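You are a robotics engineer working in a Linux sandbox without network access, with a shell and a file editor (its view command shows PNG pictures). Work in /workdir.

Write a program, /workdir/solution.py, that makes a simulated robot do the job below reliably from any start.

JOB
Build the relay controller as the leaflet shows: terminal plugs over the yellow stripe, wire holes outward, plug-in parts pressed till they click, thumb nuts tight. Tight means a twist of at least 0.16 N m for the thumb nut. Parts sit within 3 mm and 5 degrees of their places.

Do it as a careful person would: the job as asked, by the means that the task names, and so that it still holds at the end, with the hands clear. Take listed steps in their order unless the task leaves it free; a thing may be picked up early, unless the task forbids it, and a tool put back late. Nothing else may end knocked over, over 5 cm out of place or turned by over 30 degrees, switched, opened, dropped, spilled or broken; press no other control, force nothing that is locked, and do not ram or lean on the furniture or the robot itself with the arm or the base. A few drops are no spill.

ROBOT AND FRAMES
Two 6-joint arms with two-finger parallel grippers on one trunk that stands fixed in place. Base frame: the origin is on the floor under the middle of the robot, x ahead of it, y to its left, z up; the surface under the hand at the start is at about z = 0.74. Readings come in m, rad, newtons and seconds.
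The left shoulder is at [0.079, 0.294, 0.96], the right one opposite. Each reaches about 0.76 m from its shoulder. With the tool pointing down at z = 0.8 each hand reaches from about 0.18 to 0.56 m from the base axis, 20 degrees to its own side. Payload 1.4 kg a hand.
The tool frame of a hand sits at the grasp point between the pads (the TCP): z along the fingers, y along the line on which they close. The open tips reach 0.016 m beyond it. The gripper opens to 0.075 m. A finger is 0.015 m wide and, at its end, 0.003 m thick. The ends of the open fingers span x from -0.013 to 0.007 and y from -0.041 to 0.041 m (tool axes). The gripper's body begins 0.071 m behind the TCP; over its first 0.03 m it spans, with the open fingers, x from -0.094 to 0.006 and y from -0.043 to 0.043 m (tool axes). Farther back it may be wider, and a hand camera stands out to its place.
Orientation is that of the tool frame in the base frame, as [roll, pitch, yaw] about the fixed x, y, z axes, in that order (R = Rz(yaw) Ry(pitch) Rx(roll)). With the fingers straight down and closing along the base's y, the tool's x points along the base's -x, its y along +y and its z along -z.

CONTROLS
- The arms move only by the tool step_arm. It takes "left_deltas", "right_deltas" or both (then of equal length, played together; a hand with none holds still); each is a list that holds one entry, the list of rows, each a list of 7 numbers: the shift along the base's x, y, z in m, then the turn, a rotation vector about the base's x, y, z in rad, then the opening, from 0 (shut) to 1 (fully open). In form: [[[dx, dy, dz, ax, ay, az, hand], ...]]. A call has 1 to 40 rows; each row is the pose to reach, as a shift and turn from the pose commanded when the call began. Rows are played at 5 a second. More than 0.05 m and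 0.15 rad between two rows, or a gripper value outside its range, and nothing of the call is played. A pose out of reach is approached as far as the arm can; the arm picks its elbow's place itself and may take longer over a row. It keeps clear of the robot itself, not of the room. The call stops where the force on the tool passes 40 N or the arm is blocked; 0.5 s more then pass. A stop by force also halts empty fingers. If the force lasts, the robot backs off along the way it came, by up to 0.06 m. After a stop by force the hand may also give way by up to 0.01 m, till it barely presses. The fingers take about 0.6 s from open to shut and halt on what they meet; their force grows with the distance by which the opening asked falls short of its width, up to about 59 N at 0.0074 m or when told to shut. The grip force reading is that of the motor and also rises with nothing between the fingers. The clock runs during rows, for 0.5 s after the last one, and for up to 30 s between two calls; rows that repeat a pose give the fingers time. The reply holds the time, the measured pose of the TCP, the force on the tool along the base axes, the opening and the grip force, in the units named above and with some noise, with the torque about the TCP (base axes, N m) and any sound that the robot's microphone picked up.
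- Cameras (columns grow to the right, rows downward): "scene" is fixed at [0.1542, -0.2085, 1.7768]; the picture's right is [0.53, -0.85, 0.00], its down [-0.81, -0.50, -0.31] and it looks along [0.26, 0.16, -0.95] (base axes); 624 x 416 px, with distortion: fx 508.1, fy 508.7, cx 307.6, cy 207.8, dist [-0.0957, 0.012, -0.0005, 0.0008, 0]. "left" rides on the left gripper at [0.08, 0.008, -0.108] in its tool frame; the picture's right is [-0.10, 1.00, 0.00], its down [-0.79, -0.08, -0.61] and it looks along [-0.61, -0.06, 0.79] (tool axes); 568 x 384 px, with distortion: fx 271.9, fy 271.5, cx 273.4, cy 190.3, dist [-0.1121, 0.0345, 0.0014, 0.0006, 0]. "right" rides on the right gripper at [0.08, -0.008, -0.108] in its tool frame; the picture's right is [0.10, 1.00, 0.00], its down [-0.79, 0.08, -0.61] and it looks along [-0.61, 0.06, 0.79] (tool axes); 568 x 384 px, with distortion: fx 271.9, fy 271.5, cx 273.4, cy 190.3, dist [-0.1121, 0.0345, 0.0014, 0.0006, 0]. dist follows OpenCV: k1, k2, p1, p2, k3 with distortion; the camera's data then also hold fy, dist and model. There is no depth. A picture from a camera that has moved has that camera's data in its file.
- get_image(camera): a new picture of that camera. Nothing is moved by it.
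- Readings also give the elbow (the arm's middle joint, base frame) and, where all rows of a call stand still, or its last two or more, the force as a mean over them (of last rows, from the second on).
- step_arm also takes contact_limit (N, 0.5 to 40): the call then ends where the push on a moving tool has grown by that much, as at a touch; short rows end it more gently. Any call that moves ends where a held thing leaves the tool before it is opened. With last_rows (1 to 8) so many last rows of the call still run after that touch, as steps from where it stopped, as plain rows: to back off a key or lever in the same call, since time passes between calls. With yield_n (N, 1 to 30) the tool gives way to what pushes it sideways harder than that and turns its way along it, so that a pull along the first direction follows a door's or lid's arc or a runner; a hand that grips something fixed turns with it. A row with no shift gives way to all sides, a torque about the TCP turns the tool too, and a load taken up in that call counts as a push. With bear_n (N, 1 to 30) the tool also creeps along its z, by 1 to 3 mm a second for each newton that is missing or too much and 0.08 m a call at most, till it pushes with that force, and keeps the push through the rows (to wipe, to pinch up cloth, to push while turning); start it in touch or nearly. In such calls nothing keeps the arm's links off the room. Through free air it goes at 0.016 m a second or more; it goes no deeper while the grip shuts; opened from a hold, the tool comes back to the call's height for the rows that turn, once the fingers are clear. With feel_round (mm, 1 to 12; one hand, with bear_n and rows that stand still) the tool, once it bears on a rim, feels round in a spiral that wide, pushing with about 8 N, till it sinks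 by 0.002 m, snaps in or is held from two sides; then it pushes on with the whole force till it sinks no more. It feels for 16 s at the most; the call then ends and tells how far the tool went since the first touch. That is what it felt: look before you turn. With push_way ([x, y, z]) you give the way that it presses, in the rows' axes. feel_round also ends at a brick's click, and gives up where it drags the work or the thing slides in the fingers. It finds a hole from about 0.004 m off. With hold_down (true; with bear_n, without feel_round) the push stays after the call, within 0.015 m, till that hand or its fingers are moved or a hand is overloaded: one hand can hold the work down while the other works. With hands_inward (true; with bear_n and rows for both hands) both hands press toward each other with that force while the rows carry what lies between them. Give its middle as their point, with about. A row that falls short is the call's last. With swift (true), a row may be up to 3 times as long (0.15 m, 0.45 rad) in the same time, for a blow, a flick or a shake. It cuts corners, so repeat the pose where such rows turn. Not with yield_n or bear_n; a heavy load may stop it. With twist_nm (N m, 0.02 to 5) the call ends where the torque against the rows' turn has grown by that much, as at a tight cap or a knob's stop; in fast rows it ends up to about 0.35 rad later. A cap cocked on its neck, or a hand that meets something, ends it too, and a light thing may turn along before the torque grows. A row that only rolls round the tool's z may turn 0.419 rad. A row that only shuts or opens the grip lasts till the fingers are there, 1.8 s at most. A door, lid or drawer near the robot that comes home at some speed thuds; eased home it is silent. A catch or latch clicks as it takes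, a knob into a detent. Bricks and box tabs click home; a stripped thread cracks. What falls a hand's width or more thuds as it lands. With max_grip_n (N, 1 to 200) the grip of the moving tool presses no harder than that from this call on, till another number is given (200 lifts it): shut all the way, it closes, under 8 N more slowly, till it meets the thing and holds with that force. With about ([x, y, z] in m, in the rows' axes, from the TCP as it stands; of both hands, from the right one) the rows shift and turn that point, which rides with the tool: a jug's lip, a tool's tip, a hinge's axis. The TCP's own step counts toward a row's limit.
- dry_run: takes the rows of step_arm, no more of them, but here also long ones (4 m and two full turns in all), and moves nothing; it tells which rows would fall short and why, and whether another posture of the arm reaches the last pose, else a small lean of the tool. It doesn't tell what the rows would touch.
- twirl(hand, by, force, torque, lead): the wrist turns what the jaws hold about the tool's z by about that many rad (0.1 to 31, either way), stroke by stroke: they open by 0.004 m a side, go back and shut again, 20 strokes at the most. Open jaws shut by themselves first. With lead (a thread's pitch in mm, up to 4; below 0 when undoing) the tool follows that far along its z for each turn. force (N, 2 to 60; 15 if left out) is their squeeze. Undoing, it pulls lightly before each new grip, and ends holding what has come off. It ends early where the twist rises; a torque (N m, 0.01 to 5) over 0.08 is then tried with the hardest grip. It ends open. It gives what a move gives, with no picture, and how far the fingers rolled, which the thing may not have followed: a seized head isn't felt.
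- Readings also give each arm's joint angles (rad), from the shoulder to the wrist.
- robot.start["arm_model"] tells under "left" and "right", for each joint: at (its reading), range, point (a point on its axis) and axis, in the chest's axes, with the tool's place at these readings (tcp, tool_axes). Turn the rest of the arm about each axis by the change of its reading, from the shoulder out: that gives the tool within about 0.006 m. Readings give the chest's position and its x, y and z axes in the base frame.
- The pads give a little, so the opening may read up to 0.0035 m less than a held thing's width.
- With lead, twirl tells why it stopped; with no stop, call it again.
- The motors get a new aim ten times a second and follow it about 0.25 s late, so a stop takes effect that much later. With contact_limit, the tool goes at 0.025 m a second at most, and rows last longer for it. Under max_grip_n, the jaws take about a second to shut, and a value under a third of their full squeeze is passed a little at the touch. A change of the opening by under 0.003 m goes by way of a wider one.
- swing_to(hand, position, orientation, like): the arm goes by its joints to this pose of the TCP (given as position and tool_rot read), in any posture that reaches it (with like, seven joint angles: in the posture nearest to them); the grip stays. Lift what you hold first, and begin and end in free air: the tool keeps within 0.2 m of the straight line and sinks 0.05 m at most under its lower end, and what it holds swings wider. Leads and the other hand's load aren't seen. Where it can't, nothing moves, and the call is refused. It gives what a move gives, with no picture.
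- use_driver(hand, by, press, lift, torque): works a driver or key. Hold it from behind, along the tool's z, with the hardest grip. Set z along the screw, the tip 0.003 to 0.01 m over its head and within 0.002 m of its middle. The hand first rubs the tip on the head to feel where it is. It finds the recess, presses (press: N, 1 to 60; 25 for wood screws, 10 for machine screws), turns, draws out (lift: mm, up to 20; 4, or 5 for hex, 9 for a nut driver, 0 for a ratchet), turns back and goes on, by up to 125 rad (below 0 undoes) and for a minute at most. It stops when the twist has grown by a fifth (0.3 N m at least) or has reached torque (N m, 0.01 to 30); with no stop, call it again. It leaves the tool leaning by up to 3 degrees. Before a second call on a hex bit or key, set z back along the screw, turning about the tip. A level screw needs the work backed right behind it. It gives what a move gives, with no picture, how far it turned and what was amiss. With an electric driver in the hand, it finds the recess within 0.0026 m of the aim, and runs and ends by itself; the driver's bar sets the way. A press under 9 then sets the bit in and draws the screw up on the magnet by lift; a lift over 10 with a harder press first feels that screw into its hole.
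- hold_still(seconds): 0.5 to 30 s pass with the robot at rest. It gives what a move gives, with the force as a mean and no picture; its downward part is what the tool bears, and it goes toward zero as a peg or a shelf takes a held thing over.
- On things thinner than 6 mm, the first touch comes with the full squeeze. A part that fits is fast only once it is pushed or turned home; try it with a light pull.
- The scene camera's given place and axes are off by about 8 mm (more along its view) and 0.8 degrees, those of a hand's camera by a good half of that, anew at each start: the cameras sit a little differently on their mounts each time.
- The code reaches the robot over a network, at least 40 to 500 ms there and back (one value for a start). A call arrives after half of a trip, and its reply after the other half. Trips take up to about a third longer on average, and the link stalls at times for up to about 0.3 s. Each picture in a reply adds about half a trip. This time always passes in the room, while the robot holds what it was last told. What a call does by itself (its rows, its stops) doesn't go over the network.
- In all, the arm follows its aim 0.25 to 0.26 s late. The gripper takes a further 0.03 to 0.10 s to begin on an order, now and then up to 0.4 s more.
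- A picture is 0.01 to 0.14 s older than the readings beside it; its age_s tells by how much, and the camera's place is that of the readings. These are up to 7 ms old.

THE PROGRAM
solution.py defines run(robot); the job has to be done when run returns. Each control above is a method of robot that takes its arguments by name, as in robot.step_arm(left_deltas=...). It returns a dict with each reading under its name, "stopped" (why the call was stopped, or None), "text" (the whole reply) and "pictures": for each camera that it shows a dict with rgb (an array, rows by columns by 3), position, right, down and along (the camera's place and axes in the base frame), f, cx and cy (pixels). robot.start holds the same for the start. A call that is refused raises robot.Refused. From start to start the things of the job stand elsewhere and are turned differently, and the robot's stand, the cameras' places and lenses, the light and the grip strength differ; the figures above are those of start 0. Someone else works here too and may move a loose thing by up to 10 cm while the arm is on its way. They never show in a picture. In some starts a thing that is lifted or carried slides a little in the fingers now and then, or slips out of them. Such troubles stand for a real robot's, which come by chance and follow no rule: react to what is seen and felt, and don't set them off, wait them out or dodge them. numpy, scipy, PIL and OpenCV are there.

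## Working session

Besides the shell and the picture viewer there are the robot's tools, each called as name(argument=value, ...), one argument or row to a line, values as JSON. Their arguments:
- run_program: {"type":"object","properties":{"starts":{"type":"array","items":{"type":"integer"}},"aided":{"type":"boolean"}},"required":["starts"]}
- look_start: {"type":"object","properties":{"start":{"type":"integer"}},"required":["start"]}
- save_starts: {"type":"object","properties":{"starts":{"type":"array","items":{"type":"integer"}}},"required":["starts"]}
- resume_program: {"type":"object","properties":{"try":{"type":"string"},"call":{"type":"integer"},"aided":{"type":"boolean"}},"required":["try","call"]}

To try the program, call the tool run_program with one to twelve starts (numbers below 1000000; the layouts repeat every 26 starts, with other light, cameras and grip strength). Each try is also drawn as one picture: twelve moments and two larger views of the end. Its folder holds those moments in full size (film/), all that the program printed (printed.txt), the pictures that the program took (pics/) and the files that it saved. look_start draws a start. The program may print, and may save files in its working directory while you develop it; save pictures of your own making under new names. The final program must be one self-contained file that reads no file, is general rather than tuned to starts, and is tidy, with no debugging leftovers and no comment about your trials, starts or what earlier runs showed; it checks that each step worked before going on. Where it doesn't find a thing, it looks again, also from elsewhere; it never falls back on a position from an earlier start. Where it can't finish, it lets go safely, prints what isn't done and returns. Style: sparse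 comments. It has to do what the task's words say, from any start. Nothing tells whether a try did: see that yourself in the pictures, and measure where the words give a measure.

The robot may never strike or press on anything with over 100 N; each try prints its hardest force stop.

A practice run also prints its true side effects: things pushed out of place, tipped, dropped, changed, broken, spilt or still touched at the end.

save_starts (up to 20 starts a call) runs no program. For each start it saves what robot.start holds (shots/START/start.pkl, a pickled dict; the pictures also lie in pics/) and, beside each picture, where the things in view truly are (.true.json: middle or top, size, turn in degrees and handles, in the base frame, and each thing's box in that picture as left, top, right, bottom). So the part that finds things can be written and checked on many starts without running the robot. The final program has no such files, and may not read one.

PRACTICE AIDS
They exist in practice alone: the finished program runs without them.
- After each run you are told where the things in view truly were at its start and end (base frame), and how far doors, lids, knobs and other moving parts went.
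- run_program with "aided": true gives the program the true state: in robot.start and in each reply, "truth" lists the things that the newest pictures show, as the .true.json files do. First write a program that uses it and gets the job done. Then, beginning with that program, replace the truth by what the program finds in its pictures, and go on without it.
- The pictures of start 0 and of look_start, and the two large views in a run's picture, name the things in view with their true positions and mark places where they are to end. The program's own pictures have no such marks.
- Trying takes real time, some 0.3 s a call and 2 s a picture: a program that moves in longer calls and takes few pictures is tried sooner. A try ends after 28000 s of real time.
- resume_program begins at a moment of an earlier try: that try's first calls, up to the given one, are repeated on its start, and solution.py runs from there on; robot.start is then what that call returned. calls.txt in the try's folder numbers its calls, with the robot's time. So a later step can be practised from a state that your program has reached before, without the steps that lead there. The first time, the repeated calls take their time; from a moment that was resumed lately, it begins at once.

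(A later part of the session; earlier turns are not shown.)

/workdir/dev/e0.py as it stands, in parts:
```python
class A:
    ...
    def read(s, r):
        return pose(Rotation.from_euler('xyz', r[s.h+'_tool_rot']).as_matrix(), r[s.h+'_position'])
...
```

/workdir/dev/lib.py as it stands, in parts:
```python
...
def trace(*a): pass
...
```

```bash
cd /workdir && sed -n '419,462p' runs/015_start13/trace.txt | cut -c1-200; echo; for s in 3 7; do echo == $s; grep -n "==== thumb\|started" runs/015_start$s/trace.txt | head -14 | cut -c1-200; done
```

```text
 702 1194.3 761 ==== thumb nut left 0.768 0.011 <188.8 100.7 0.0 | 0.0 -0.0 -145.1> <189.0 101.5 18.5 | 180.0 -5.0 -100.1>
 709 1203.8 768 track 0.828 0.783 [-0.0 -0.1 -0.0 -0.0 0.0 -0.0]
 710 1207.1 768 down [1.0 -3.7 -3.9]
 712 1207.1 771 track 0.785 0.914 [-0.1 0.1 -0.0 -0.0 0.0 -0.1]
 712 1207.1 771 miss [3.7 -1.2 -1.6]
 713 1209.5 771 miss [-0.6 -0.9 -1.3]
 714 1211.0 771 gripped 22.400 23.600
 715 1211.0 774 sense 0.796 0.942 True [-1.8 0.1 -0.2 -0.0 -0.0 -0.0] <188.5 101.1 -0.2 | -0.1 -0.1 -145.3>
 715 1211.0 774 goal <52.5 80.0 59.6 | 0.0 0.0 -165.0> 0.190 <-22.0 248.0 0.0 | 0.0 -0.0 90.0> 4.274
 718 1215.4 777 sense 0.661 0.760 False [0.0 0.1 -0.1 -0.0 -0.1 -0.0] <50.8 78.6 81.8 | -0.5 -0.0 -144.9>
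 720 1218.6 779 sense 0.630 0.359 False [0.5 0.2 -5.1 -0.0 0.6 -0.0] <50.9 78.5 78.7 | 0.5 -0.2 -145.1>
 720 1218.6 779 over [-1.6 -1.5 11.7 -0.5 -0.1 -0.1]
 721 1221.5 779 dive 0 [0.0 0.0] [0.0 0.0] [0.8 -2.7 3.9]
 723 1222.5 783 sense 0.626 0.408 False [0.3 0.0 -0.4 -0.0 1.9 0.0] <51.5 75.2 72.7 | 2.1 -1.7 -145.3>
 724 1225.9 783 over [1.1 -3.9 4.9 -0.9 -0.4 0.0]
 725 1228.1 783 dive 1 [0.0 0.0] [0.5 -1.8] [1.2 -2.6 3.8]
 727 1229.3 787 sense 0.613 0.494 False [0.2 -0.0 0.2 -0.0 2.1 0.0] <51.5 74.9 72.9 | 2.1 -1.9 -145.4>
 728 1232.8 787 over [1.0 -5.9 4.6 -1.1 -0.3 0.0]
 729 1235.0 787 dive 2 [0.0 0.0] [1.0 -2.8] [1.2 -3.1 3.8]
 731 1236.1 791 sense 0.606 0.523 False [0.2 0.1 0.1 -0.0 2.0 0.0] <51.4 75.1 72.2 | 2.8 -2.2 -145.3>
 732 1239.5 791 over [0.8 -6.6 4.7 -1.5 -0.2 -0.2]
 733 1241.9 791 dive 3 [0.0 0.0] [1.4 -3.8] [0.5 -3.5 3.8]
 735 1243.0 795 sense 0.581 0.514 False [0.2 0.0 0.2 -0.0 2.0 0.0] <51.3 75.1 71.7 | 3.0 -2.2 -145.3>
 736 1246.4 795 over [1.7 -7.8 4.3 -1.8 -0.3 0.1]
 737 1249.0 795 dive 4 [0.0 0.0] [1.6 -5.0] [0.9 -3.4 3.3]
 739 1250.0 799 sense 0.632 0.509 False [0.2 -0.0 0.2 -0.0 1.4 0.0] <51.4 75.0 71.5 | 2.6 -1.9 -145.1>
 740 1253.3 799 over [2.3 -8.9 3.9 -2.0 -0.4 0.2]
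 741 1255.9 799 dive 5 [0.0 0.0] [1.9 -6.1] [1.4 -3.2 2.9]
 743 1257.0 803 sense 0.634 0.487 False [0.2 -0.1 0.1 -0.0 1.6 0.0] <51.5 75.1 71.2 | 3.1 -2.0 -145.1>
 744 1260.5 803 over [2.3 -9.3 4.2 -2.2 -0.5 -0.1]
 745 1263.3 803 dive 6 [0.0 0.0] [2.3 -7.2] [0.8 -3.3 3.0]
 747 1264.3 807 sense 0.639 0.505 False [0.2 -0.0 0.1 -0.0 1.4 0.0] <51.3 75.1 70.9 | 3.3 -1.9 -145.1>
 748 1267.7 807 over [2.3 -10.1 3.9 -2.1 -0.5 0.0]
 749 1270.5 807 dive 7 [0.0 0.0] [2.6 -8.3] [0.9 -2.7 2.4]
 751 1271.5 811 sense 0.633 0.450 False [0.1 -0.0 0.2 -0.0 0.9 0.0] <51.4 75.2 70.6 | 2.8 -1.6 -145.3>
 752 1275.0 811 over [3.2 -11.5 4.5 -2.5 -0.5 0.1]
 753 1278.0 811 dive 8 [0.0 0.5] [2.9 -9.2] [1.3 -2.3 2.3]
 755 1283.7 811 CUT stopped in row 20 (left hand): the force on the tool passed its limit at 43 N (the readings are from after the stop); the commanded pose is now the measured one ]] stops so far: 1,
 755 1283.7 811 MISHAP the left arm was held up: stopped in row 20 (left hand): the force on the tool passed its limit at 43 N (the readings are from after the stop); the commanded pose is now the mea
 755 1283.7 811 goal None inf <-22.1 248.5 2.4 | 3.5 -3.5 59.9> 5.243
 759 1287.4 820 sense 0.456 0.445 False [-6.8 -0.2 0.4 -0.0 -0.7 0.0] <-16.0 242.1 61.3 | 2.2 -4.2 60.8>
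 760 1291.3 820 CUT stopped in row 12 (left hand): the force on the tool passed its limit at 43 N (the readings are from after the stop); the commanded pose is now the measured one ]] stops so far: 2,
 760 1291.3 820 set [6.7 -4.8 63.3 0.1 -1.8 1.0]
 769 1304.6 830 inspect thumb nut 2 0.000 0.000 <-18.2 257.5 6.1 | 0.0 -80.2 100.6>

== 3
357: 719 1130.3 777 ==== thumb nut right 0.172 0.011 <172.5 -239.4 0.0 | 0.0 -0.0 -137.4> <172.5 -239.4 18.5 | -180.0 0.0 87.6>
371: 735 1166.0 793 started <-53.7 -80.9 63.2 | 0.0 -0.4 -124.6> <-52.1 -80.4 66.1 | 0.4 -1.2 -125.0> 
412: 806 1331.0 867 ==== thumb nut left 0.335 0.011 <170.7 238.8 0.0 | 0.0 -0.0 178.6> <170.7 238.8 18.5 | -180.0 0.0 73.6>
426: 822 1362.4 883 started <-59.5 84.6 57.0 | 0.9 -1.6 125.0> <-61.5 84.3 65.4 | 1.3 -1.8 124.8> 
432: 830 1390.8 892 started <-58.9 84.4 49.0 | 0.8 -1.4 125.2> <-61.5 84.6 60.8 | 1.3 -1.8 125.2> 
438: 838 1419.0 900 started <-59.3 83.6 49.2 | 1.0 -1.4 124.9> <-61.0 83.0 61.4 | 2.0 -1.8 124.8> 
444: 846 1447.3 908 started <-60.5 84.3 48.8 | 1.0 -1.5 125.0> <-62.6 83.7 61.0 | 1.7 -1.7 125.0> 
450: 854 1476.0 917 started <-60.5 84.1 48.9 | 1.0 -1.7 125.4> <-62.0 83.3 61.0 | 1.9 -2.0 125.2> 
456: 862 1504.3 925 started <-60.2 84.8 48.7 | 1.0 -1.5 124.9> <-62.0 84.6 60.1 | 1.4 -1.6 124.9> 
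462: 870 1533.1 933 started <-60.6 83.9 48.6 | 1.2 -1.6 125.2> <-62.4 84.1 60.7 | 1.5 -1.6 125.1> 
473: 883 1568.7 947 started <-60.0 85.1 48.7 | 1.2 -1.7 125.2> <-62.2 85.3 60.3 | 1.5 -1.7 125.1> 
484: 896 1604.0 960 started <-60.1 83.9 48.8 | 1.3 -1.6 125.0> <-61.9 84.0 60.7 | 1.5 -1.9 125.0> 
488: 908 1622.7 973 ==== thumb nut left 0.117 0.011 <-26.2 252.8 0.0 | -0.0 -0.0 98.1> <-26.2 252.8 18.5 | 180.0 -0.0 98.1>
507: 929 1659.3 994 started <-55.7 98.2 50.8 | 3.4 -0.5 21.6> <-55.5 99.4 62.8 | 3.5 -0.3 21.7> 
== 7
275: 485  588.3 530 ==== thumb nut right 1.017 0.011 <215.2 -108.4 -6.6 | 0.0 -14.6 -156.2> <218.9 -108.0 14.6 | -169.7 0.4 67.9>
291: 503  619.5 549 started <51.7 -79.9 63.4 | 0.0 -0.1 -159.5> <52.3 -80.0 65.1 | 0.1 -0.8 -159.4> 
327: 566  749.1 615 ==== thumb nut left 1.924 0.011 <249.7 234.7 -8.0 | 0.0 -0.0 157.0> <247.2 232.9 10.0 | -180.0 -20.0 37.0>
341: 582  768.0 632 started <-51.2 81.5 64.8 | -0.2 0.2 120.7> <-52.2 79.8 66.5 | 0.1 -0.4 120.8> 
381: 655  916.9 708 ==== thumb nut right 3.004 0.007 <-119.8 -52.8 -8.0 | -0.0 -0.0 50.5> <-120.1 -53.5 11.5 | -180.0 5.0 -114.5>
386: 670  932.4 723 ==== thumb nut right 3.104 0.007 <-119.6 -53.1 -8.0 | -0.0 -0.0 -10.1> <-119.6 -53.1 10.5 | 180.0 0.0 94.9>
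391: 685  949.2 739 ==== thumb nut left 3.681 0.007 <-119.6 -53.2 -8.0 | 0.0 -0.0 -54.8> <-119.8 -50.9 10.3 | 180.0 15.0 95.2>
396: 707  979.5 761 ==== thumb nut left 20.665 0.011 <-124.7 -58.7 1.4 | -0.0 -80.0 -123.5> <-118.3 -47.3 20.0 | -170.1 23.5 94.1>
405: 738 1017.4 793 ==== thumb nut left 3.179 0.011 <-134.4 -57.5 -8.0 | -0.0 -0.0 -33.8> <-134.4 -57.5 16.0 | -180.0 0.0 -138.8>
421: 760 1045.6 815 started <52.4 79.8 63.9 | 0.0 -0.0 -39.9> <52.5 80.1 64.9 | -0.5 0.8 -39.8> 
461: 834 1194.3 892 ==== thumb nut right 23.086 0.011 <207.9 172.7 3.8 | -0.0 -90.0 143.7> <215.3 161.4 24.7 | 157.3 -33.1 124.6>
470: 862 1226.4 920 ==== thumb nut right 23.997 0.011 <212.2 175.0 3.8 | 0.0 -90.0 143.5> <220.1 163.3 24.6 | -159.2 37.7 -55.5>
480: 894 1270.1 953 ==== thumb nut right 25.601 0.011 <216.2 183.1 3.8 | 155.5 -90.0 0.0> <220.5 175.5 18.3 | 180.0 35.0 -114.5>
493: 920 1303.0 980 ==== thumb nut left 8.684 0.011 <-27.0 240.9 11.8 | 0.0 -90.0 -136.3> <-16.4 251.1 19.2 | -180.0 -35.0 -136.3>
```

```bash
cd /workdir && python - <<'E'
import glob,re,numpy as np
for d in sorted(glob.glob('runs/01[2-5]_*')):
    try: L=open(d+'/trace.txt').read().splitlines()
    except: continue
    out=[]
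    for l in L:
        if ' started ' in l:
            a,b=[np.array(x.replace('|','').split(),float) for x in re.findall(r'<(.*?)>',l)]
            out.append('%.1f'%(b[2]-a[2]))
    print(d[5:],' '.join(out[:14]))
E
```

```text
012_start0 
012_start11 3.4 1.4 2.8 1.8
012_start16 
012_start19 2.0 2.1 1.5 1.0
012_start2 2.7 2.6
012_start21 1.7 2.8 0.8 1.3 3.0 2.1
013_start0 
013_start10 1.5 1.9 0.6 2.9
013_start15 2.6 2.3 2.0 3.4
013_start16 
013_start17 1.6 11.0 12.7 10.9 1.3
013_start2 0.3 0.4 11.1 11.5 12.0 11.8 12.2 12.3 11.8 12.0 13.4 11.9 12.9 12.2
013_start22 1.4 0.9 3.8 1.8
013_start23 0.4 0.6 1.8 0.6
013_start6 
013_start7 0.9 0.9
013_start8 2.4 3.6 1.8 4.1
013_start9 1.9 1.5 1.0
015_start1 2.3 1.9 1.5 1.3
015_start12 
015_start13 1.1 2.6 3.4 2.5 2.4
015_start14 2.4 3.0 3.8 1.4
015_start18 2.1 2.6 2.4 0.2
015_start20 1.9 2.9 0.6 4.3
015_start24 1.4 2.0 3.3 2.5
015_start25 0.6 0.6 0.1 1.2
015_start3 2.9 8.4 11.8 12.2 12.2 12.1 11.4 12.1 11.6 11.9 12.0 11.6 11.9 12.4
015_start4 2.8 3.1 0.7 1.9
015_start5 1.6 3.9 0.6 2.2
015_start7 1.7 1.7 1.0 5.8 -1.4 3.2 -3.8
```

```bash
cd /workdir && cat show.py dev/lib.py && python show.py 015_start13:777,779,783,787,803,811
```

```text
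exec(open('dev/lib.py').read())
import sys
ims=[]; Rs={}
for a in sys.argv[1:]:
    d,ks=a.split(':')
    R=Rs.setdefault(d,Run(d))
    for k in map(int,ks.split(',')):
        s=R.shot(k)
        im=draw(s,[(FIXTURE,np.eye(4))]+s.things,1)
        cv2.putText(im,f'{d[4:]}:{k} {s.share:.2f}',(5,378),0,.5,(0,255,255),1); ims.append(im)
while len(ims)%3 and len(ims)>3: ims.append(0*ims[0])
cv2.imwrite('v/a.png',np.vstack([np.hstack(ims[i:i+3]) for i in range(0,len(ims),3)]))
import glob
for _f in sorted(glob.glob('/workdir/src/*.py')): exec(compile(open(_f).read(),_f,'exec'))
_s=open('/workdir/dev/fix.py').read().split('\n',1)[1]; exec(_s)
def replay(run):
    L=load(run); st=L[0][2]
    sc=Shot(dict(st['pictures']['scene'],rgb=cv2.imread(f'{run}/pics/000_scene.png')[:,:,::-1].copy())); sc.balance()
    site,score=match_mat(sc,shift(.38,0,.748),0.25,np.arange(-10,11,2)*DEG)
    cams={h:HandCamera(Calibration(h,site),inv(rd(st,h))@Shot(dict(st['pictures'][h],rgb=sc.raw)).T) for h in HANDS}
    for h in HANDS: cams[h].find_mount([dict(st['pictures'][h],rgb=cv2.imread(f'{run}/pics/000_{h}.png')[:,:,::-1].copy())])
    for h in HANDS: cams[h].locate(dict(st['pictures'][h],rgb=cv2.imread(f'{run}/pics/000_{h}.png')[:,:,::-1].copy()),jq(st,h),.075,[(FIXTURE,np.eye(4))],[])
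    S=[]; thing=None
    for n,kw,r in L:
        if n=='note':
            if kw=='thing': thing=r
        elif 'left_position' in r: last=r
        elif n=='get_image' and kw['camera']!='scene':
            h=kw['camera']; q=(jq(last,h)+inverse(h,rd(last,h)))/2; pred=cams[h].calibration.tool(q)
            s=cams[h].locate(dict(r['pictures'][h],rgb=rgb(run,r)),q,last[h+'_grip_width'],[(FIXTURE,np.eye(4))],[]); s.thing=thing; s.hand=h; s.file=r['file']; thing=None; s.innov=offset_of(s.tool,pred); S.append(s)
    return site,cams,S
TRUE_SITE={0: (0.347, -0.005), 1: (0.397, -0.005), 2: (0.347, 0.045), 3: (0.397, -0.005), 4: (0.397, -0.005), 5: (0.397, -0.055), 6: (0.347, 0.045), 7: (0.347, -0.155), 8: (0.397, -0.005), 9: (0.347, -0.055), 10: (0.397, -0.055), 11: (0.347, 0.045), 12: (0.397, -0.105), 13: (0.347, -0.055), 14: (0.347, 0.045), 15: (0.347, -0.155), 16: (0.447, -0.055), 17: (0.347, -0.105), 18: (0.397, -0.055), 19: (0.397, -0.005), 20: (0.397, -0.055), 21: (0.397, -0.155), 22: (0.397, -0.005), 23: (0.347, -0.105), 24: (0.347, -0.105), 25: (0.397, -0.005)}
def truth_pose(st,t):
    c=np.array(t['centre'])-[*TRUE_SITE[st],.748]
    return pose(p=c)@turn(2,(t['yaw']+90)*DEG)@shift(0,0,-t['size'][2]/2)
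def rect(s,T,xs,ys,z,sc=5,grid=10):
    X,Y=np.meshgrid(np.arange(xs,-xs,-1/sc),np.arange(ys,-ys,-1/sc),indexing='ij')
    im=np.clip(s.colours(s.project(apply(T,np.stack([X,Y,0*X+z],-1)*MM)))*255,0,255).astype(np.uint8)[:,:,::-1].copy()
    if grid:
        for x in range(-(xs//grid)*grid,xs+1,grid):
            for y in range(-(ys//grid)*grid,ys+1,grid): cv2.circle(im,(int((ys-y)*sc),int((xs-x)*sc)),2 if x%50==0 and y%50==0 else 1,(0,0,255) if x and y else (0,255,255),-1)
    return im
KINDS={k.name:k for k in (BOARD,COVER,*SMALL_KINDS)}
def trace(*a): pass
def mmdeg(o): return np.r_[o[:3]*1e3,o[3:]/DEG]
np.set_printoptions(precision=2,suppress=True,linewidth=200)
def fmt(a): return '<%.1f %.1f %.1f | %.1f %.1f %.1f>' % (*a[:3, 3] * 1e3, *Rotation.from_matrix(a[:3, :3]).as_euler('xyz', degrees=True))
class Run:
    def __init__(s,name):
        s.dir=sorted(glob.glob(f'/workdir/runs/{name}'))[-1]; s.L=load(s.dir); s.N={int(r['file'].split('_')[0]):r for n,kw,r in s.L if n=='note' and kw=='shot'}
    def shot(s,k):
        r=s.N[k]; T=r['T']
        x=Shot(dict(rgb=cv2.imread(f"{s.dir}/pics/{r['file']}")[:,:,::-1].copy(),f=r['focal'][0],fy=r['focal'][1],cx=r['centre'][0],cy=r['centre'][1],dist=r['dist'],right=T[:3,0],down=T[:3,1],along=T[:3,2],position=T[:3,3]))
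        x.gain=r['gain']; x.tool=r['tool']; x.share=r['share']; x.blocked=gripper_mask(x,r['mount'],r['width']); x.r=r
        x.things=[(KINDS[n].shape,T) for n,T,f in r['parts']]; return x
def zoom(s,p,items=(),r=40,sc=4):
    return crop(draw(s,items,sc),s.project(np.array(p))+.5,r,sc)
def moves(d):
    """yields hand, kw, aim joints per row, q before, q after, reply, whether the aim is exactly known"""
    L=[x for x in load(d) if x[0]!='note']; aim={h:rd(L[0][2],h) for h in HANDS}; ok={h:True for h in HANDS}; last=L[0][2]; Q=lambda r,h:(jq(r,h)+inverse(h,rd(r,h)))/2
    for i,(n,kw,r) in enumerate(L):
        if n=='swing_to': aim[kw['hand']]=pose(Rotation.from_euler('xyz',kw['orientation']).as_matrix(),kw['position']); ok[kw['hand']]=True
        if n=='twirl': aim[kw['hand']]=rd(r,kw['hand']); ok[kw['hand']]=False
        if n=='step_arm':
            for h in HANDS:
                if h+'_deltas' in kw:
                    P=np.array([moved_by(aim[h],np.array(x[:6])) for x in kw[h+'_deltas'][0]]); aim[h]=P[-1]
                    if r.get('stopped') or 'bear_n' in kw or 'out of reach' in r['text'] or "robot's body" in r['text']: aim[h]=rd(r,h); ok[h]=False
                    yield i,h,kw,inverse(h,P),Q(last,h),Q(r,h),r,ok[h]
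        if 'left_position' in r: last=r
import re
def extra(r): return ' / '.join(x for x in r['text'].split('\n') if not re.match(r'(time|left_|right_|chest|stops so|left joints|right joints)',x))
```

View /workdir/v/a.png

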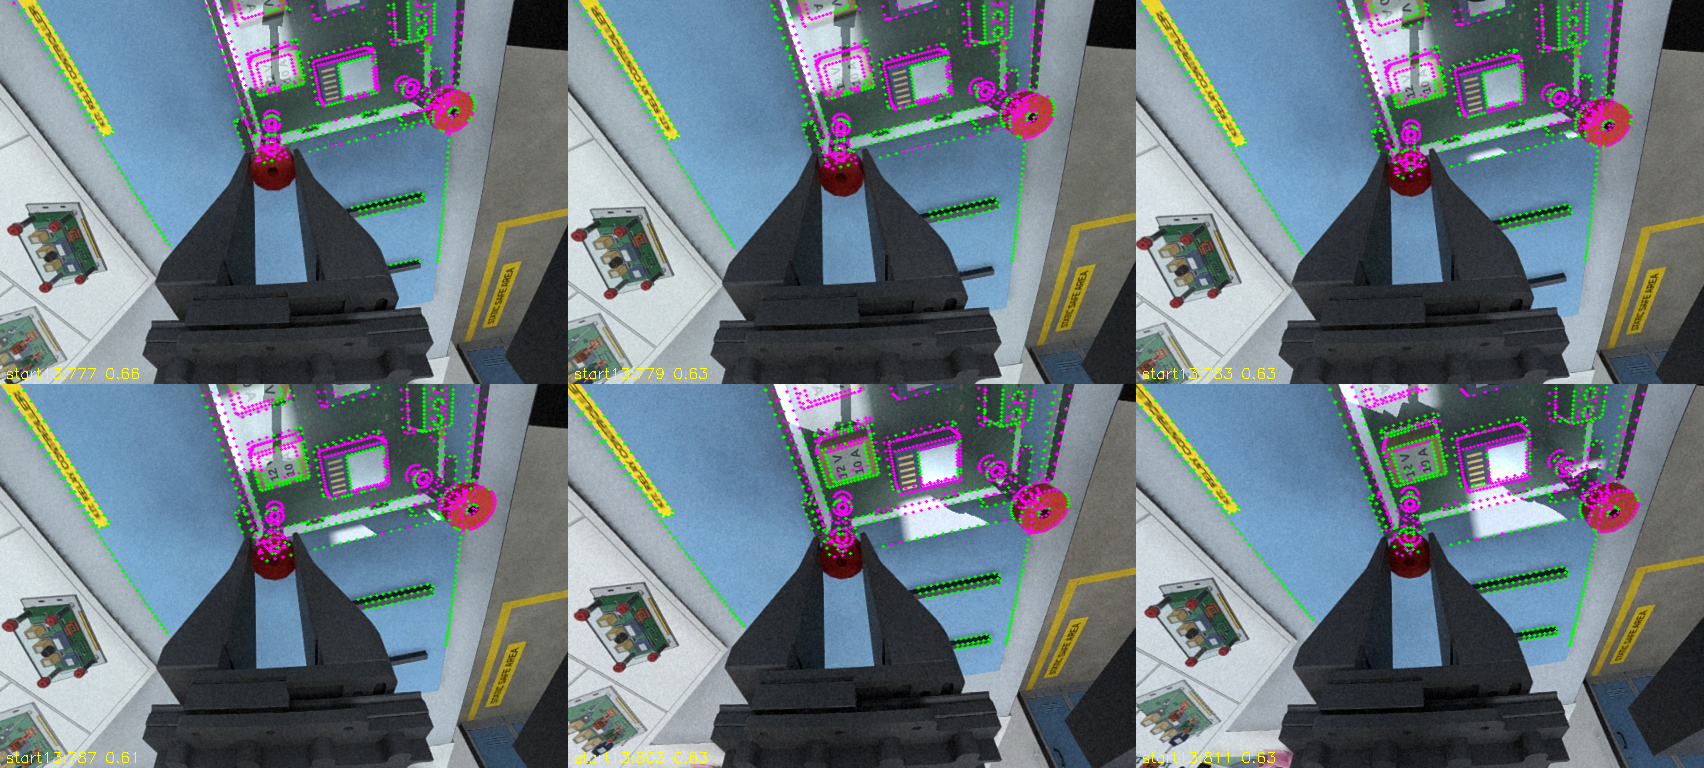

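```bash
cd /workdir && sed -n '365,426p' runs/015_start3/trace.txt | cut -c1-150 | grep -v " screw [0-9]* [0-9]\{1,3\} "; echo; sed -n '493,530p' runs/015_start7/trace.txt | cut -c1-170
```

```text
 729 1151.4 787 sense 0.598 0.663 False [-0.0 0.1 0.1 0.0 -0.1 0.0] <-52.5 -82.0 84.3 | 0.4 0.2 114.9>
 731 1154.6 789 sense 0.555 0.656 False [-0.0 0.0 -0.2 0.0 -0.2 0.0] <-53.8 -80.6 72.3 | 0.6 0.0 115.3>
 731 1154.6 789 over [-1.3 -0.6 5.3 -0.3 0.5 0.3]
 732 1157.3 789 dive 0 [0.0 0.0] [0.0 0.0] [-1.3 0.0 -1.7]
 735 1166.0 793 sense 0.566 0.805 False [-0.0 -0.1 -0.5 -0.0 -0.4 -0.0] <-52.1 -80.4 66.1 | 0.4 -1.2 -125.0>
 735 1166.0 793 started <-53.7 -80.9 63.2 | 0.0 -0.4 -124.6> <-52.1 -80.4 66.1 | 0.4 -1.2 -125.0> 
 738 1172.3 796 track 0.541 0.900 [-0.0 0.0 0.9 -0.0 -0.0 -0.0]
 738 1172.3 796 back 240 [-1.5 3.1 0.8 -0.2 0.5 0.2] 65.901
 742 1184.9 796 back 240 [-1.4 0.7 0.2 0.0 0.3 0.1] 65.901
 747 1197.0 806 track 0.526 0.799 [0.0 0.0 -1.1 -0.0 -0.0 -0.0]
 747 1197.0 806 back 240 [-1.2 -0.9 -0.3 -0.3 0.5 -0.1] 64.775
 751 1209.5 806 back 240 [-1.0 -0.3 -0.4 -0.0 0.5 -0.1] 64.775
 753 1216.0 806 screw 785 1204 22.400 0.040 0.015 
 756 1221.7 815 track 0.534 0.846 [0.0 0.0 -1.0 -0.0 -0.0 -0.0]
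 756 1221.7 815 back 240 [-1.2 0.6 -0.2 -0.2 0.4 0.1] 63.822
 758 1228.7 815 screw 545 1444 21.800 0.070 0.019 
 760 1234.4 815 back 240 [-1.4 -0.1 0.2 -0.0 0.3 -0.1] 63.822
 762 1240.7 815 screw 305 1684 21.500 0.080 0.014 
 765 1246.4 825 track 0.511 0.787 [0.0 0.0 -1.0 -0.0 -0.0 -0.0]
 765 1246.4 825 back 240 [-0.4 -0.2 0.3 -0.2 0.4 -0.0] 62.776
 767 1251.1 825 screw 65 1749 22.100 0.070 0.015 
 768 1253.4 825 screw 45 1794 22.100 0.070 0.016 
 769 1255.7 825 screw 45 1839 22.100 0.020 0.013 
 770 1257.9 825 screw 45 1884 22.100 0.030 0.012 
 771 1260.2 825 screw 45 1924 22.100 0.030 0.011 
 773 1265.9 825 back 240 [-1.7 0.4 -0.0 -0.1 0.3 0.2] 62.776
 775 1269.8 825 screw 45 1969 22.800 0.070 0.006 
 776 1272.0 825 screw 45 2014 22.800 0.050 0.014 
 777 1274.3 825 screw 45 2059 22.800 0.050 0.017 
 778 1276.6 825 screw 45 2104 22.800 0.060 0.018 
 779 1278.9 825 screw 45 2149 22.800 0.040 0.017 
 780 1280.5 825 screw 45 2164 22.800 0.080 0.013 
 783 1286.2 843 track 0.510 0.821 [0.0 0.0 -1.1 -0.0 -0.0 -0.0]
 783 1286.2 843 back 240 [-1.3 -0.5 0.1 -0.2 0.4 0.0] 61.674
 785 1290.7 843 screw 45 2209 22.400 0.030 0.006 
 786 1293.0 843 screw 45 2254 22.400 0.070 0.009 
 787 1295.2 843 screw 45 2299 22.400 0.070 0.017 
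 788 1297.5 843 screw 45 2344 22.400 0.160 0.025 
 789 1299.7 843 screw 40 2384 22.400 0.340 0.036 
 790 1301.6 843 screw 20 2404 22.400 0.480 0.061 
 793 1308.7 843 back 240 [-1.9 0.9 -0.4 -0.2 0.3 -0.0] 61.674
 795 1312.6 843 screw 45 2449 22.100 0.840 0.088 
 806 1331.0 867 inspect thumb nut 2 1.077 0.617 <170.7 238.8 0.0 | 0.0 -0.0 178.6>
 806 1331.0 867 ==== thumb nut left 0.335 0.011 <170.7 238.8 0.0 | 0.0 -0.0 178.6> <170.7 238.8 18.5 | -180.0 0.0 73.6>
 809 1335.6 870 track 0.889 0.855 [0.2 0.5 -0.0 0.0 -0.0 -0.1]
 810 1338.0 870 down [2.0 0.3 -1.3]
 811 1338.0 872 track 0.871 0.910 [-0.0 0.2 -0.0 0.0 -0.0 0.3]
 811 1338.0 872 miss [-0.9 0.1 -1.7]
 812 1340.2 872 gripped 23.400 23.600
 813 1340.2 874 sense 0.880 0.479 True [-2.5 0.1 -0.0 -0.0 -0.9 -0.0] <170.9 235.7 0.1 | 1.0 0.2 178.7>
 813 1340.2 874 goal <-52.5 80.0 59.6 | 0.0 0.0 -30.0> 0.104 <-22.0 248.0 0.0 | 0.0 0.0 -120.0> 4.150
 816 1347.7 877 sense 0.620 0.609 False [0.0 -0.2 -0.3 -0.0 0.1 0.0] <-51.9 81.2 84.5 | -0.2 0.2 5.0>
 818 1351.1 879 sense 0.594 0.541 False [-0.0 0.0 0.1 -0.0 -0.2 -0.0] <-54.3 79.5 73.6 | 0.1 0.2 5.0>
 818 1351.1 879 over [-1.8 -0.5 6.6 0.1 0.2 -0.0]
 819 1353.7 879 dive 0 [0.0 0.0] [0.0 0.0] [0.5 0.2 -2.2]
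 822 1362.4 883 sense 0.311 0.372 False [0.1 -0.3 4.1 -0.0 -0.1 -0.0] <-61.5 84.3 65.4 | 1.3 -1.8 124.8>
 822 1362.4 883 started <-59.5 84.6 57.0 | 0.9 -1.6 125.0> <-61.5 84.3 65.4 | 1.3 -1.8 124.8> 

 920 1303.0 980 ==== thumb nut left 8.684 0.011 <-27.0 240.9 11.8 | 0.0 -90.0 -136.3> <-16.4 251.1 19.2 | -180.0 -35.0 -136.3>
 926 1312.9 986 track 0.711 0.679 [0.1 -0.1 0.0 0.0 -0.0 0.8]
 927 1314.8 986 down [1.1 2.8 0.8]
 928 1314.8 988 track 0.714 0.750 [0.2 -0.1 0.0 -0.0 0.0 -0.3]
 928 1314.8 988 miss [1.9 4.1 1.7]
 929 1316.3 988 miss [-0.3 -0.6 -1.1]
 930 1317.7 988 gripped 21.300 23.600
 931 1317.7 991 sense 0.743 0.696 True [-0.8 -0.2 -0.6 -0.0 0.2 0.0] <-26.6 240.5 11.3 | -169.5 -89.8 33.8>
 931 1317.7 991 goal None inf <-22.7 248.4 1.2 | -0.0 -5.0 150.0> 8.052
 934 1322.4 994 sense 0.610 0.004 False [0.0 0.0 -0.0 -0.0 0.0 -0.0] <-24.6 249.5 22.1 | -0.1 -5.2 150.1>
 935 1324.4 994 set [-2.3 2.2 -1.5 0.3 0.4 0.1]
 943 1335.0 1003 inspect thumb nut 2 1.040 0.542 <-24.4 249.2 0.0 | 0.0 -0.0 167.1>
 943 1335.0 1003 ==== thumb nut right 0.209 0.011 <-24.4 249.2 0.0 | 0.0 -0.0 167.1> <-24.4 249.2 18.5 | -180.0 -0.0 152.1>
 949 1343.1 1009 track 0.652 0.846 [0.1 -0.1 0.0 0.0 0.0 0.0]
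 950 1344.8 1009 down [0.2 0.5 -0.5]
 951 1344.8 1011 track 0.619 0.662 [0.6 -0.0 0.0 0.0 0.0 0.0]
 951 1344.8 1011 miss [1.2 0.7 -0.8]
 952 1346.3 1011 gripped 22.000 23.600
 953 1346.3 1013 sense 0.641 0.431 True [1.3 -0.1 -0.0 -0.0 -0.1 -0.0] <-24.2 249.2 -0.0 | 0.0 0.0 167.1>
 953 1346.3 1013 goal <-52.5 -80.0 59.6 | 0.0 0.0 -135.0> 0.123 <114.0 -120.0 0.0 | 0.0 -0.0 120.0> 4.225
 956 1352.2 1016 sense 0.655 0.489 False [0.0 0.0 -0.1 0.0 0.1 -0.0] <-50.4 -81.4 84.3 | -0.1 -0.5 -29.9>
 958 1354.8 1018 sense 0.634 0.505 False [0.0 0.0 0.0 0.0 0.0 -0.0] <-52.4 -82.0 73.8 | -0.2 0.0 -30.1>
 958 1354.8 1018 over [0.1 -2.0 6.8 -0.2 0.1 -0.1]
 959 1356.8 1018 dive 0 [0.0 0.0] [0.0 0.0] [-0.4 1.0 -2.2]
 960 1363.8 1018 screw 1750 244 21.700 0.070 0.020 
 962 1365.0 1022 sense 0.451 0.859 False [-0.1 -0.1 -1.1 0.0 -0.4 -0.0] <-52.2 -77.7 70.4 | -0.1 -0.0 90.8>
 962 1365.0 1022 started <-53.7 -78.8 64.6 | -0.0 -0.4 90.7> <-52.2 -77.7 70.4 | -0.1 -0.0 90.8> 
 964 1366.0 1024 sense 0.390 0.850 False [-0.0 -0.0 -0.0 0.0 -0.3 0.0] <-52.1 -77.5 72.3 | 0.1 0.3 90.9>
 965 1371.9 1024 CUT None hort by 0.002 m and 0.07 rad) right joints allow a turn about the tool's z of: [1.745, 0.0] chest position: [0.0004, 0.0, 0.9599] chest axes: [[
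 965 1371.9 1024 over [-14.5 6.4 7.1 19.8 -2.3 -143.0]
 966 1373.2 1024 CUT None ort by 0.003 m and 0.035 rad) right joints allow a turn about the tool's z of: [1.745, 0.0] chest position: [0.0004, 0.0, 0.9599] chest axes: [[
 966 1373.2 1024 dive 1 [0.5 -0.5] [-0.3 0.7] [-13.9 5.1 7.0]
 968 1373.9 1029 sense 0.288 0.207 False [-0.2 0.1 -1.0 0.0 0.0 0.0] <-68.8 -75.4 79.9 | -0.8 14.6 -173.1>
 972 1390.4 1029 over [-12.0 -5.2 8.6 -0.7 2.5 -0.7]
 973 1393.2 1029 dive 2 [0.5 -0.5] [-1.9 2.3] [-10.2 -7.8 6.5]
 975 1393.9 1036 sense 0.231 0.439 False [0.1 -0.0 2.2 0.0 1.1 -0.0] <-64.3 -88.7 74.3 | -3.0 0.6 -30.2>
 976 1396.7 1036 over [-13.9 -5.5 6.0 -1.2 2.6 -0.2]
 977 1399.5 1036 dive 3 [0.5 -0.5] [-3.2 0.9] [-9.8 -7.5 4.8]
```

```bash
cd /workdir && cat src/30_models.py | sed -n 1,213p
```

```text
# ---------------------------------------------------------------- the kit
# All places are in the mat's frame: origin under the middle of the base plate, x away from the yellow stripe.
# A part's own frame has these axes once it is fitted, and its origin in the middle of its underside.

CORNERS = list(itertools.product((1, -1), (1, -1)))
TABLE_Z = -8 * MM
PLATE_Z = 5 * MM
STUD_TOP = 67 * MM
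STUDS = [np.array([52.5 * a, 80 * b]) * MM for a, b in CORNERS]


def around(middle, half):
    return middle - half, middle + half


def level(z):
    return z, z


def fixture_solids():
    solids = [box((-93.7, 203.6), 388.6, (-8, 0), "mat", "pale", 0.3),
              box(73.1, 103.9, (0, 5), "pale", "mat", 0.5),
              box((-73.3, -63.8), 60.2, level(5), "amber"),
              box((187.7, 199.8), 55, level(0), "amber", weight=0.5)]
    for a, b in CORNERS:
        solids += [box(around(25 * a, 7.1), around(97 * b, 2.1), level(5), "dark", "pale"),
                   rod(52.5 * a, 80 * b, 2.35, (5, 67), "any", weight=0.3),
                   box((73.4 * a, 82.6 * a), (75 * b, 113.6 * b), (0, 4.5), "dark"),
                   box((50 * a, 82.6 * a), (104.6 * b, 113.6 * b), (0, 4.5), "dark")]
    solids += [box((-69.8, 39.9), around(y, 3.95), (0, 7.8), "dark", "mat") for y in (195, 295, -195, -295)]
    return solids + [rod(x, y, 1.8, (0, 7), "any", weight=0) for x in (100, 165) for y in range(-300, -100, 50)]


FIXTURE = Shape(fixture_solids(), 6)
MAT_POINTS = np.array([(x, y, 0) for x in range(-85, 200, 15) for y in range(-375, 380, 15)
                       if x > 90 or abs(y) > 120]) * MM


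LEAFLET = Shape([box((7, 307), 210, (-8, 0), "pale")], 100)
LEAFLET_SLOPE = 60 * DEG
LEAFLET_PRINT = Paint(Shape([box((24, 76), (-140, -62), level(0), "green"), box((35, 57), (68, 134), level(0), "green"),
                             box((20, 80), (-46, -30), level(0), "pale"), box((20, 80), (-172, -156), level(0), "pale"),
                             *(box((116, 131), around(y, 21), level(0), "green") for y in (-151, -50, 50, 151))], 100), 16)

BOARD_Z = PLATE_Z + 12 * MM
SEAT_Z = 4.6 * MM
RIM_Z = 11 * MM
COVER_Z = BOARD_Z + 39.6 * MM
SOCKETS = {"relay": [(38, 0), (38, 40), (38, -40)], "processor module": [(-4, 57)],
           "green plug": [(-49.5, 28)], "orange plug": [(-49.5, -30)]}


def board_solids():
    def socket(name, length, width, colour, weight=1.0):
        return [box(around(x, length), around(y, width), (1.6, 10.9), colour, weight=weight) for x, y in SOCKETS[name]]

    return [box(62.5, 90, (0, 1.6), "green", weight=0), box(62.5, 90, level(1.6), "green"),
            *(rod(52.5 * a, 80 * b, 3.2, level(1.6), "any", "green") for a, b in CORNERS),
            *socket("relay", 16.4, 12.3, "dark"), *socket("processor module", 20.3, 15.3, "dark"),
            *socket("green plug", 9.6, 18.1, "green", 0.3), *socket("orange plug", 9.5, 14.3, "orange"),
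            box(around(-6, 13), 19.1, (1.6, 27), "navy"), box(around(-6, 9), 16, level(27), "white", "navy"),
            rod(4, -52, 5, (1.6, 20), "any", weight=0.5), rod(-12, -68, 4, (1.6, 16), "any", weight=0.5)]


def cover_solids():
    return [box(62.5, 90, level(3), "any", weight=0.3), rod(0, 0, 10.9, (3, 20), "dark"),
            *(box((58.5 * a, 62.6 * a), 70, (2.6, 3.4), "dark") for a in (1, -1))]


def tube_solids(length, colour, bore):
    return [rod(0, 0, 6.4, (0, length), colour), *(rod(0, 0, 3, level(z), bore, colour) for z in (-0.01, length))]


def plug_solids(poles, colour):
    places = 7.8 * (np.arange(poles) - (poles - 1) / 2)
    return [box(7.4, 4 * poles - 0.1, (0, 20.8), colour),
            *(box(level(-7.4), around(y, 2.4), (9.5, 16.3), "black", colour, 0.3) for y in places),
            *(rod(0, y, 2.4, level(20.8), "metal", colour, 0.3) for y in places)]


class Kind:
    """A sort of part. It is spotted by a patch of its colour and pinched at a point, across any axis with a span."""

    def __init__(self, name, solids, colour, count, pinch, spins=1, spans=None, reversible=False, patch=None):
        self.name, self.colour, self.count, self.spins, self.reversible = name, colour, count, spins, reversible
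        self.large, self.round = spans is not None, spins > 2
        self.shape = self.shaded = Shape(solids, 5 if self.large else 2)
        self.paint = Paint(self.shape, 12 if self.large else np.median(self.shape.size) / MM / 4.5)
        self.pinch = np.array(pinch) * MM
        self.patch = self.shape.centre if patch is None else np.array(patch) * MM
        self.spans = np.array(spans) * MM if self.large else self.shape.size
        if colour == "nylon":
            self.shaded = Shape([dict(solids[0], colour="any"), *(dict(s, outside="any") for s in solids[1:])], 2)

    def track(self, shot, T, reaches, doubt, others=()):
        """Fits and rates the pose of such a part under the hand, in whose shade nylon shows no colour to go by."""
        T, share = fit_pose([shot], self.shaded, T, reaches, doubt, others)
        return T, share * (self.paint.rating([shot], T, others) if self.shaded is self.shape else 0.8)


SHORT_SPACER = Kind("short spacer", tube_solids(12, "nylon", "dark"), "nylon", 4, (0, 0, 9), 24, reversible=True)
LONG_SPACER = Kind("long spacer", tube_solids(38, "dark", "dark"), "dark", 4, (0, 0, 25), 24, reversible=True)
RELAY = Kind("relay", [box(13.9, 9.9, (0, 30), "amber"), box(14.05, 10.05, (2, 8.4), "dark", weight=0.5),
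                       box(10, 8.2, level(30), "pale", "amber")], "amber", 3, (0, 0, 21), 2)
ORANGE_PLUG = Kind("orange plug", plug_solids(3, "orange"), "orange", 1, (0, 0, 17))
GREEN_PLUG = Kind("green plug", plug_solids(4, "green"), "green", 1, (0, 0, 17))
MODULE = Kind("processor module", [box(17.9, 12.9, (0, 18.4), "navy"), box((-16, 4.9), 10.5, level(18.9), "metal", "navy")],
              "navy", 1, (0, 0, 16))
NUT = Kind("thumb nut", [rod(0, 0, 11.8, (4, 14), "red"), rod(0, 0, 6, (0, 4), "amber", weight=0.5),
                         rod(0, 0, 2.7, level(14), "red", "red")], "red", 4, (0, 0, 9.5), 24, patch=(0, 0, 9))
BOARD = Kind("board", board_solids(), "orange", 1, (-6, 0, 15), spans=(26, 38, 0), patch=(-49.5, -30, 6))
COVER = Kind("cover", cover_solids(), "dark", 1, (0, 0, 12), 2, spans=(22, 22, 0))
ORDER = (SHORT_SPACER, BOARD, RELAY, ORANGE_PLUG, GREEN_PLUG, MODULE, LONG_SPACER, COVER, NUT)
STACK_Z = {SHORT_SPACER: PLATE_Z, BOARD: BOARD_Z, LONG_SPACER: BOARD_Z + 1.6 * MM, COVER: COVER_Z, NUT: COVER_Z + 3 * MM}
SMALL_KINDS = (RELAY, MODULE, GREEN_PLUG, ORANGE_PLUG, NUT, LONG_SPACER, SHORT_SPACER)


# ---------------------------------------------------------------- the gripper

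# The outline that the hand's camera sees of a finger, in mm in the tool frame, y counted from its pad.
FINGER_OUTLINE = np.array([[7.3, 21.34, -46.35], [7.29, 7.34, -12.91], [7.06, 2.53, 14.69], [6.39, 0.05, 14.67],
                           [-4.11, 0.14, 15.15], [-16.57, 0.11, 1.28], [-48.42, 2.29, -33.78]]) * MM
FINGER_HULLS = [np.array(hull) * MM for hull in (
    [[7, 0, 15], [7, 2.5, 15], [-4, 0, 15], [-4, 2.5, 15], [7.3, 0, -13], [7.3, 7.4, -13], [-29, 0, -13], [-29, 7.4, -13]],
    [[7.3, 0, -13], [7.3, 7.4, -13], [-29, 0, -13], [-29, 7.4, -13], [7.3, 24, -52], [7.3, 24, -71], [7.3, 1, -71],
     [-65, 2, -52], [-65, 24, -52], [-80, 2, -71], [-80, 24, -71]])]
PALM_HULL = np.array(list(itertools.product((-94, 7), (-58, 58), (-63, -100)))) * MM
FULL_OPENING = 0.075
PINCH = np.array([0, 0, 9]) * MM


def finger_probes():
    points = []
    for z in (15, 11, 6, 0, -7, -15, -24, -34, -46, -58):
        back, thickness = np.interp(z, (-58, 1, 15), (-72, -17, -5)), np.interp(z, (-50, -13, 15), (23, 7.4, 3))
        points += itertools.product(np.linspace(back, 7, 2 + int((7 - back) / 8)), (0, thickness), (z,))
    return np.array(points) * MM


FINGER_PROBES = finger_probes()
BODY_PROBES = np.vstack([
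    list(itertools.product(np.linspace(-94, 7, 9), np.linspace(-48, 48, 9), (-68,))),
    list(itertools.product((-96, -45, 0), (-45, 0, 45), (-100, -135, -170))),
    apply(shift(80, 0, -108) @ turn(1, -38 * DEG), list(itertools.product((-24, 0, 24), (-30, -15, 0, 15, 30), (5, -12, -30))))]) * MM


def gripper_probes(width):
    finger = FINGER_PROBES + EY * width / 2
    return np.vstack([finger, finger * [1, -1, 1], BODY_PROBES])


class Fingers:
    """The outline of both fingers at one opening, for matching like a Shape."""

    def __init__(self, width):
        self.weight = np.ones(1)
        self.colour, self.outside = (np.array([COLOUR_NAMES.index(c)]) for c in ("dark", "any"))
        rows = []
        for a, b, n in zip(FINGER_OUTLINE, FINGER_OUTLINE[1:], (16, 12, 2, 2, 4, 24)):
            along = unit(b - a)
            for t, side in itertools.product((np.arange(n) + 0.5) / n, (1, -1)):
                rows.append(np.array([a + t * (b - a) + EY * width / 2, along, np.cross(along, EX - EZ)]) * [1, side, 1])
        self.rows = np.array(rows)

    def edges(self, eye):
        n = len(self.rows)
        return np.zeros(n, int), *self.rows.transpose(1, 0, 2), np.ones(n, bool)


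def gripper_mask(shot, mount, width):
    hulls = [(hull + EY * width / 2) * [1, side, 1] for hull in FINGER_HULLS for side in (1, -1)] + [PALM_HULL]
    return cv2.dilate(np.uint8(shot_at(shot, mount).without(hulls).blocked), np.ones((5, 5), np.uint8)) > 0


# ---------------------------------------------------------------- obstacles

class Terrain:
    """The height of whatever stands on the table, on a grid."""

    CELL = 0.002
    ORIGIN = np.array([-0.2, -0.64])
    CELLS = np.array([420, 640])

    def __init__(self, things, ground=None):
        self.heights = np.full(self.CELLS, TABLE_Z, np.float32) if ground is None else ground.heights.copy()
        self.grown = {0: self.heights}
        for shape, T in things:
            self.stamp(shape, T)

    def cells(self, points):
        index = np.clip(np.rint((points[..., :2] - self.ORIGIN) / self.CELL).astype(int), 0, self.CELLS - 1)
        return index[..., 0], index[..., 1]

    def stamp(self, shape, T):
        rows, columns = self.cells(apply(T, shape.corners))
        index = np.mgrid[rows.min():rows.max() + 1, columns.min():columns.max() + 1].reshape(2, -1).T
        eye = apply(T, shape.centre) + 100 * EZ
        for some in np.array_split(index, 1 + len(index) // 4000):
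            rays = np.c_[some * self.CELL + self.ORIGIN, np.zeros(len(some))] - eye
            top = eye[2] * (1 - shape.entry(apply(inv(T), eye), rays @ T[:3, :3], 1e-5, ...).min(1))
            self.heights[tuple(some.T)] = np.maximum(self.heights[tuple(some.T)], top)

    def height(self, points, margin=0.0):
        n = round(margin / self.CELL)
        if n not in self.grown:
            self.grown[n] = cv2.dilate(self.heights, np.uint8(np.hypot(*np.mgrid[-n:n + 1, -n:n + 1]) < n + 0.5))
        return self.grown[n][self.cells(points)]

    def clearance(self, poses, probes, margin):
        """How far the probes of each pose stay above everything within the margin of them."""
        world = probes @ np.swapaxes(poses[..., :3, :3], -1, -2) + poses[..., None, :3, 3]
        return (world[..., 2] - self.height(world, margin)).min(-1)
```

```bash
cd /workdir && python show.py 015_start3:843,877,879,883 015_start7:1018,1022
```

```text
(no output)
```

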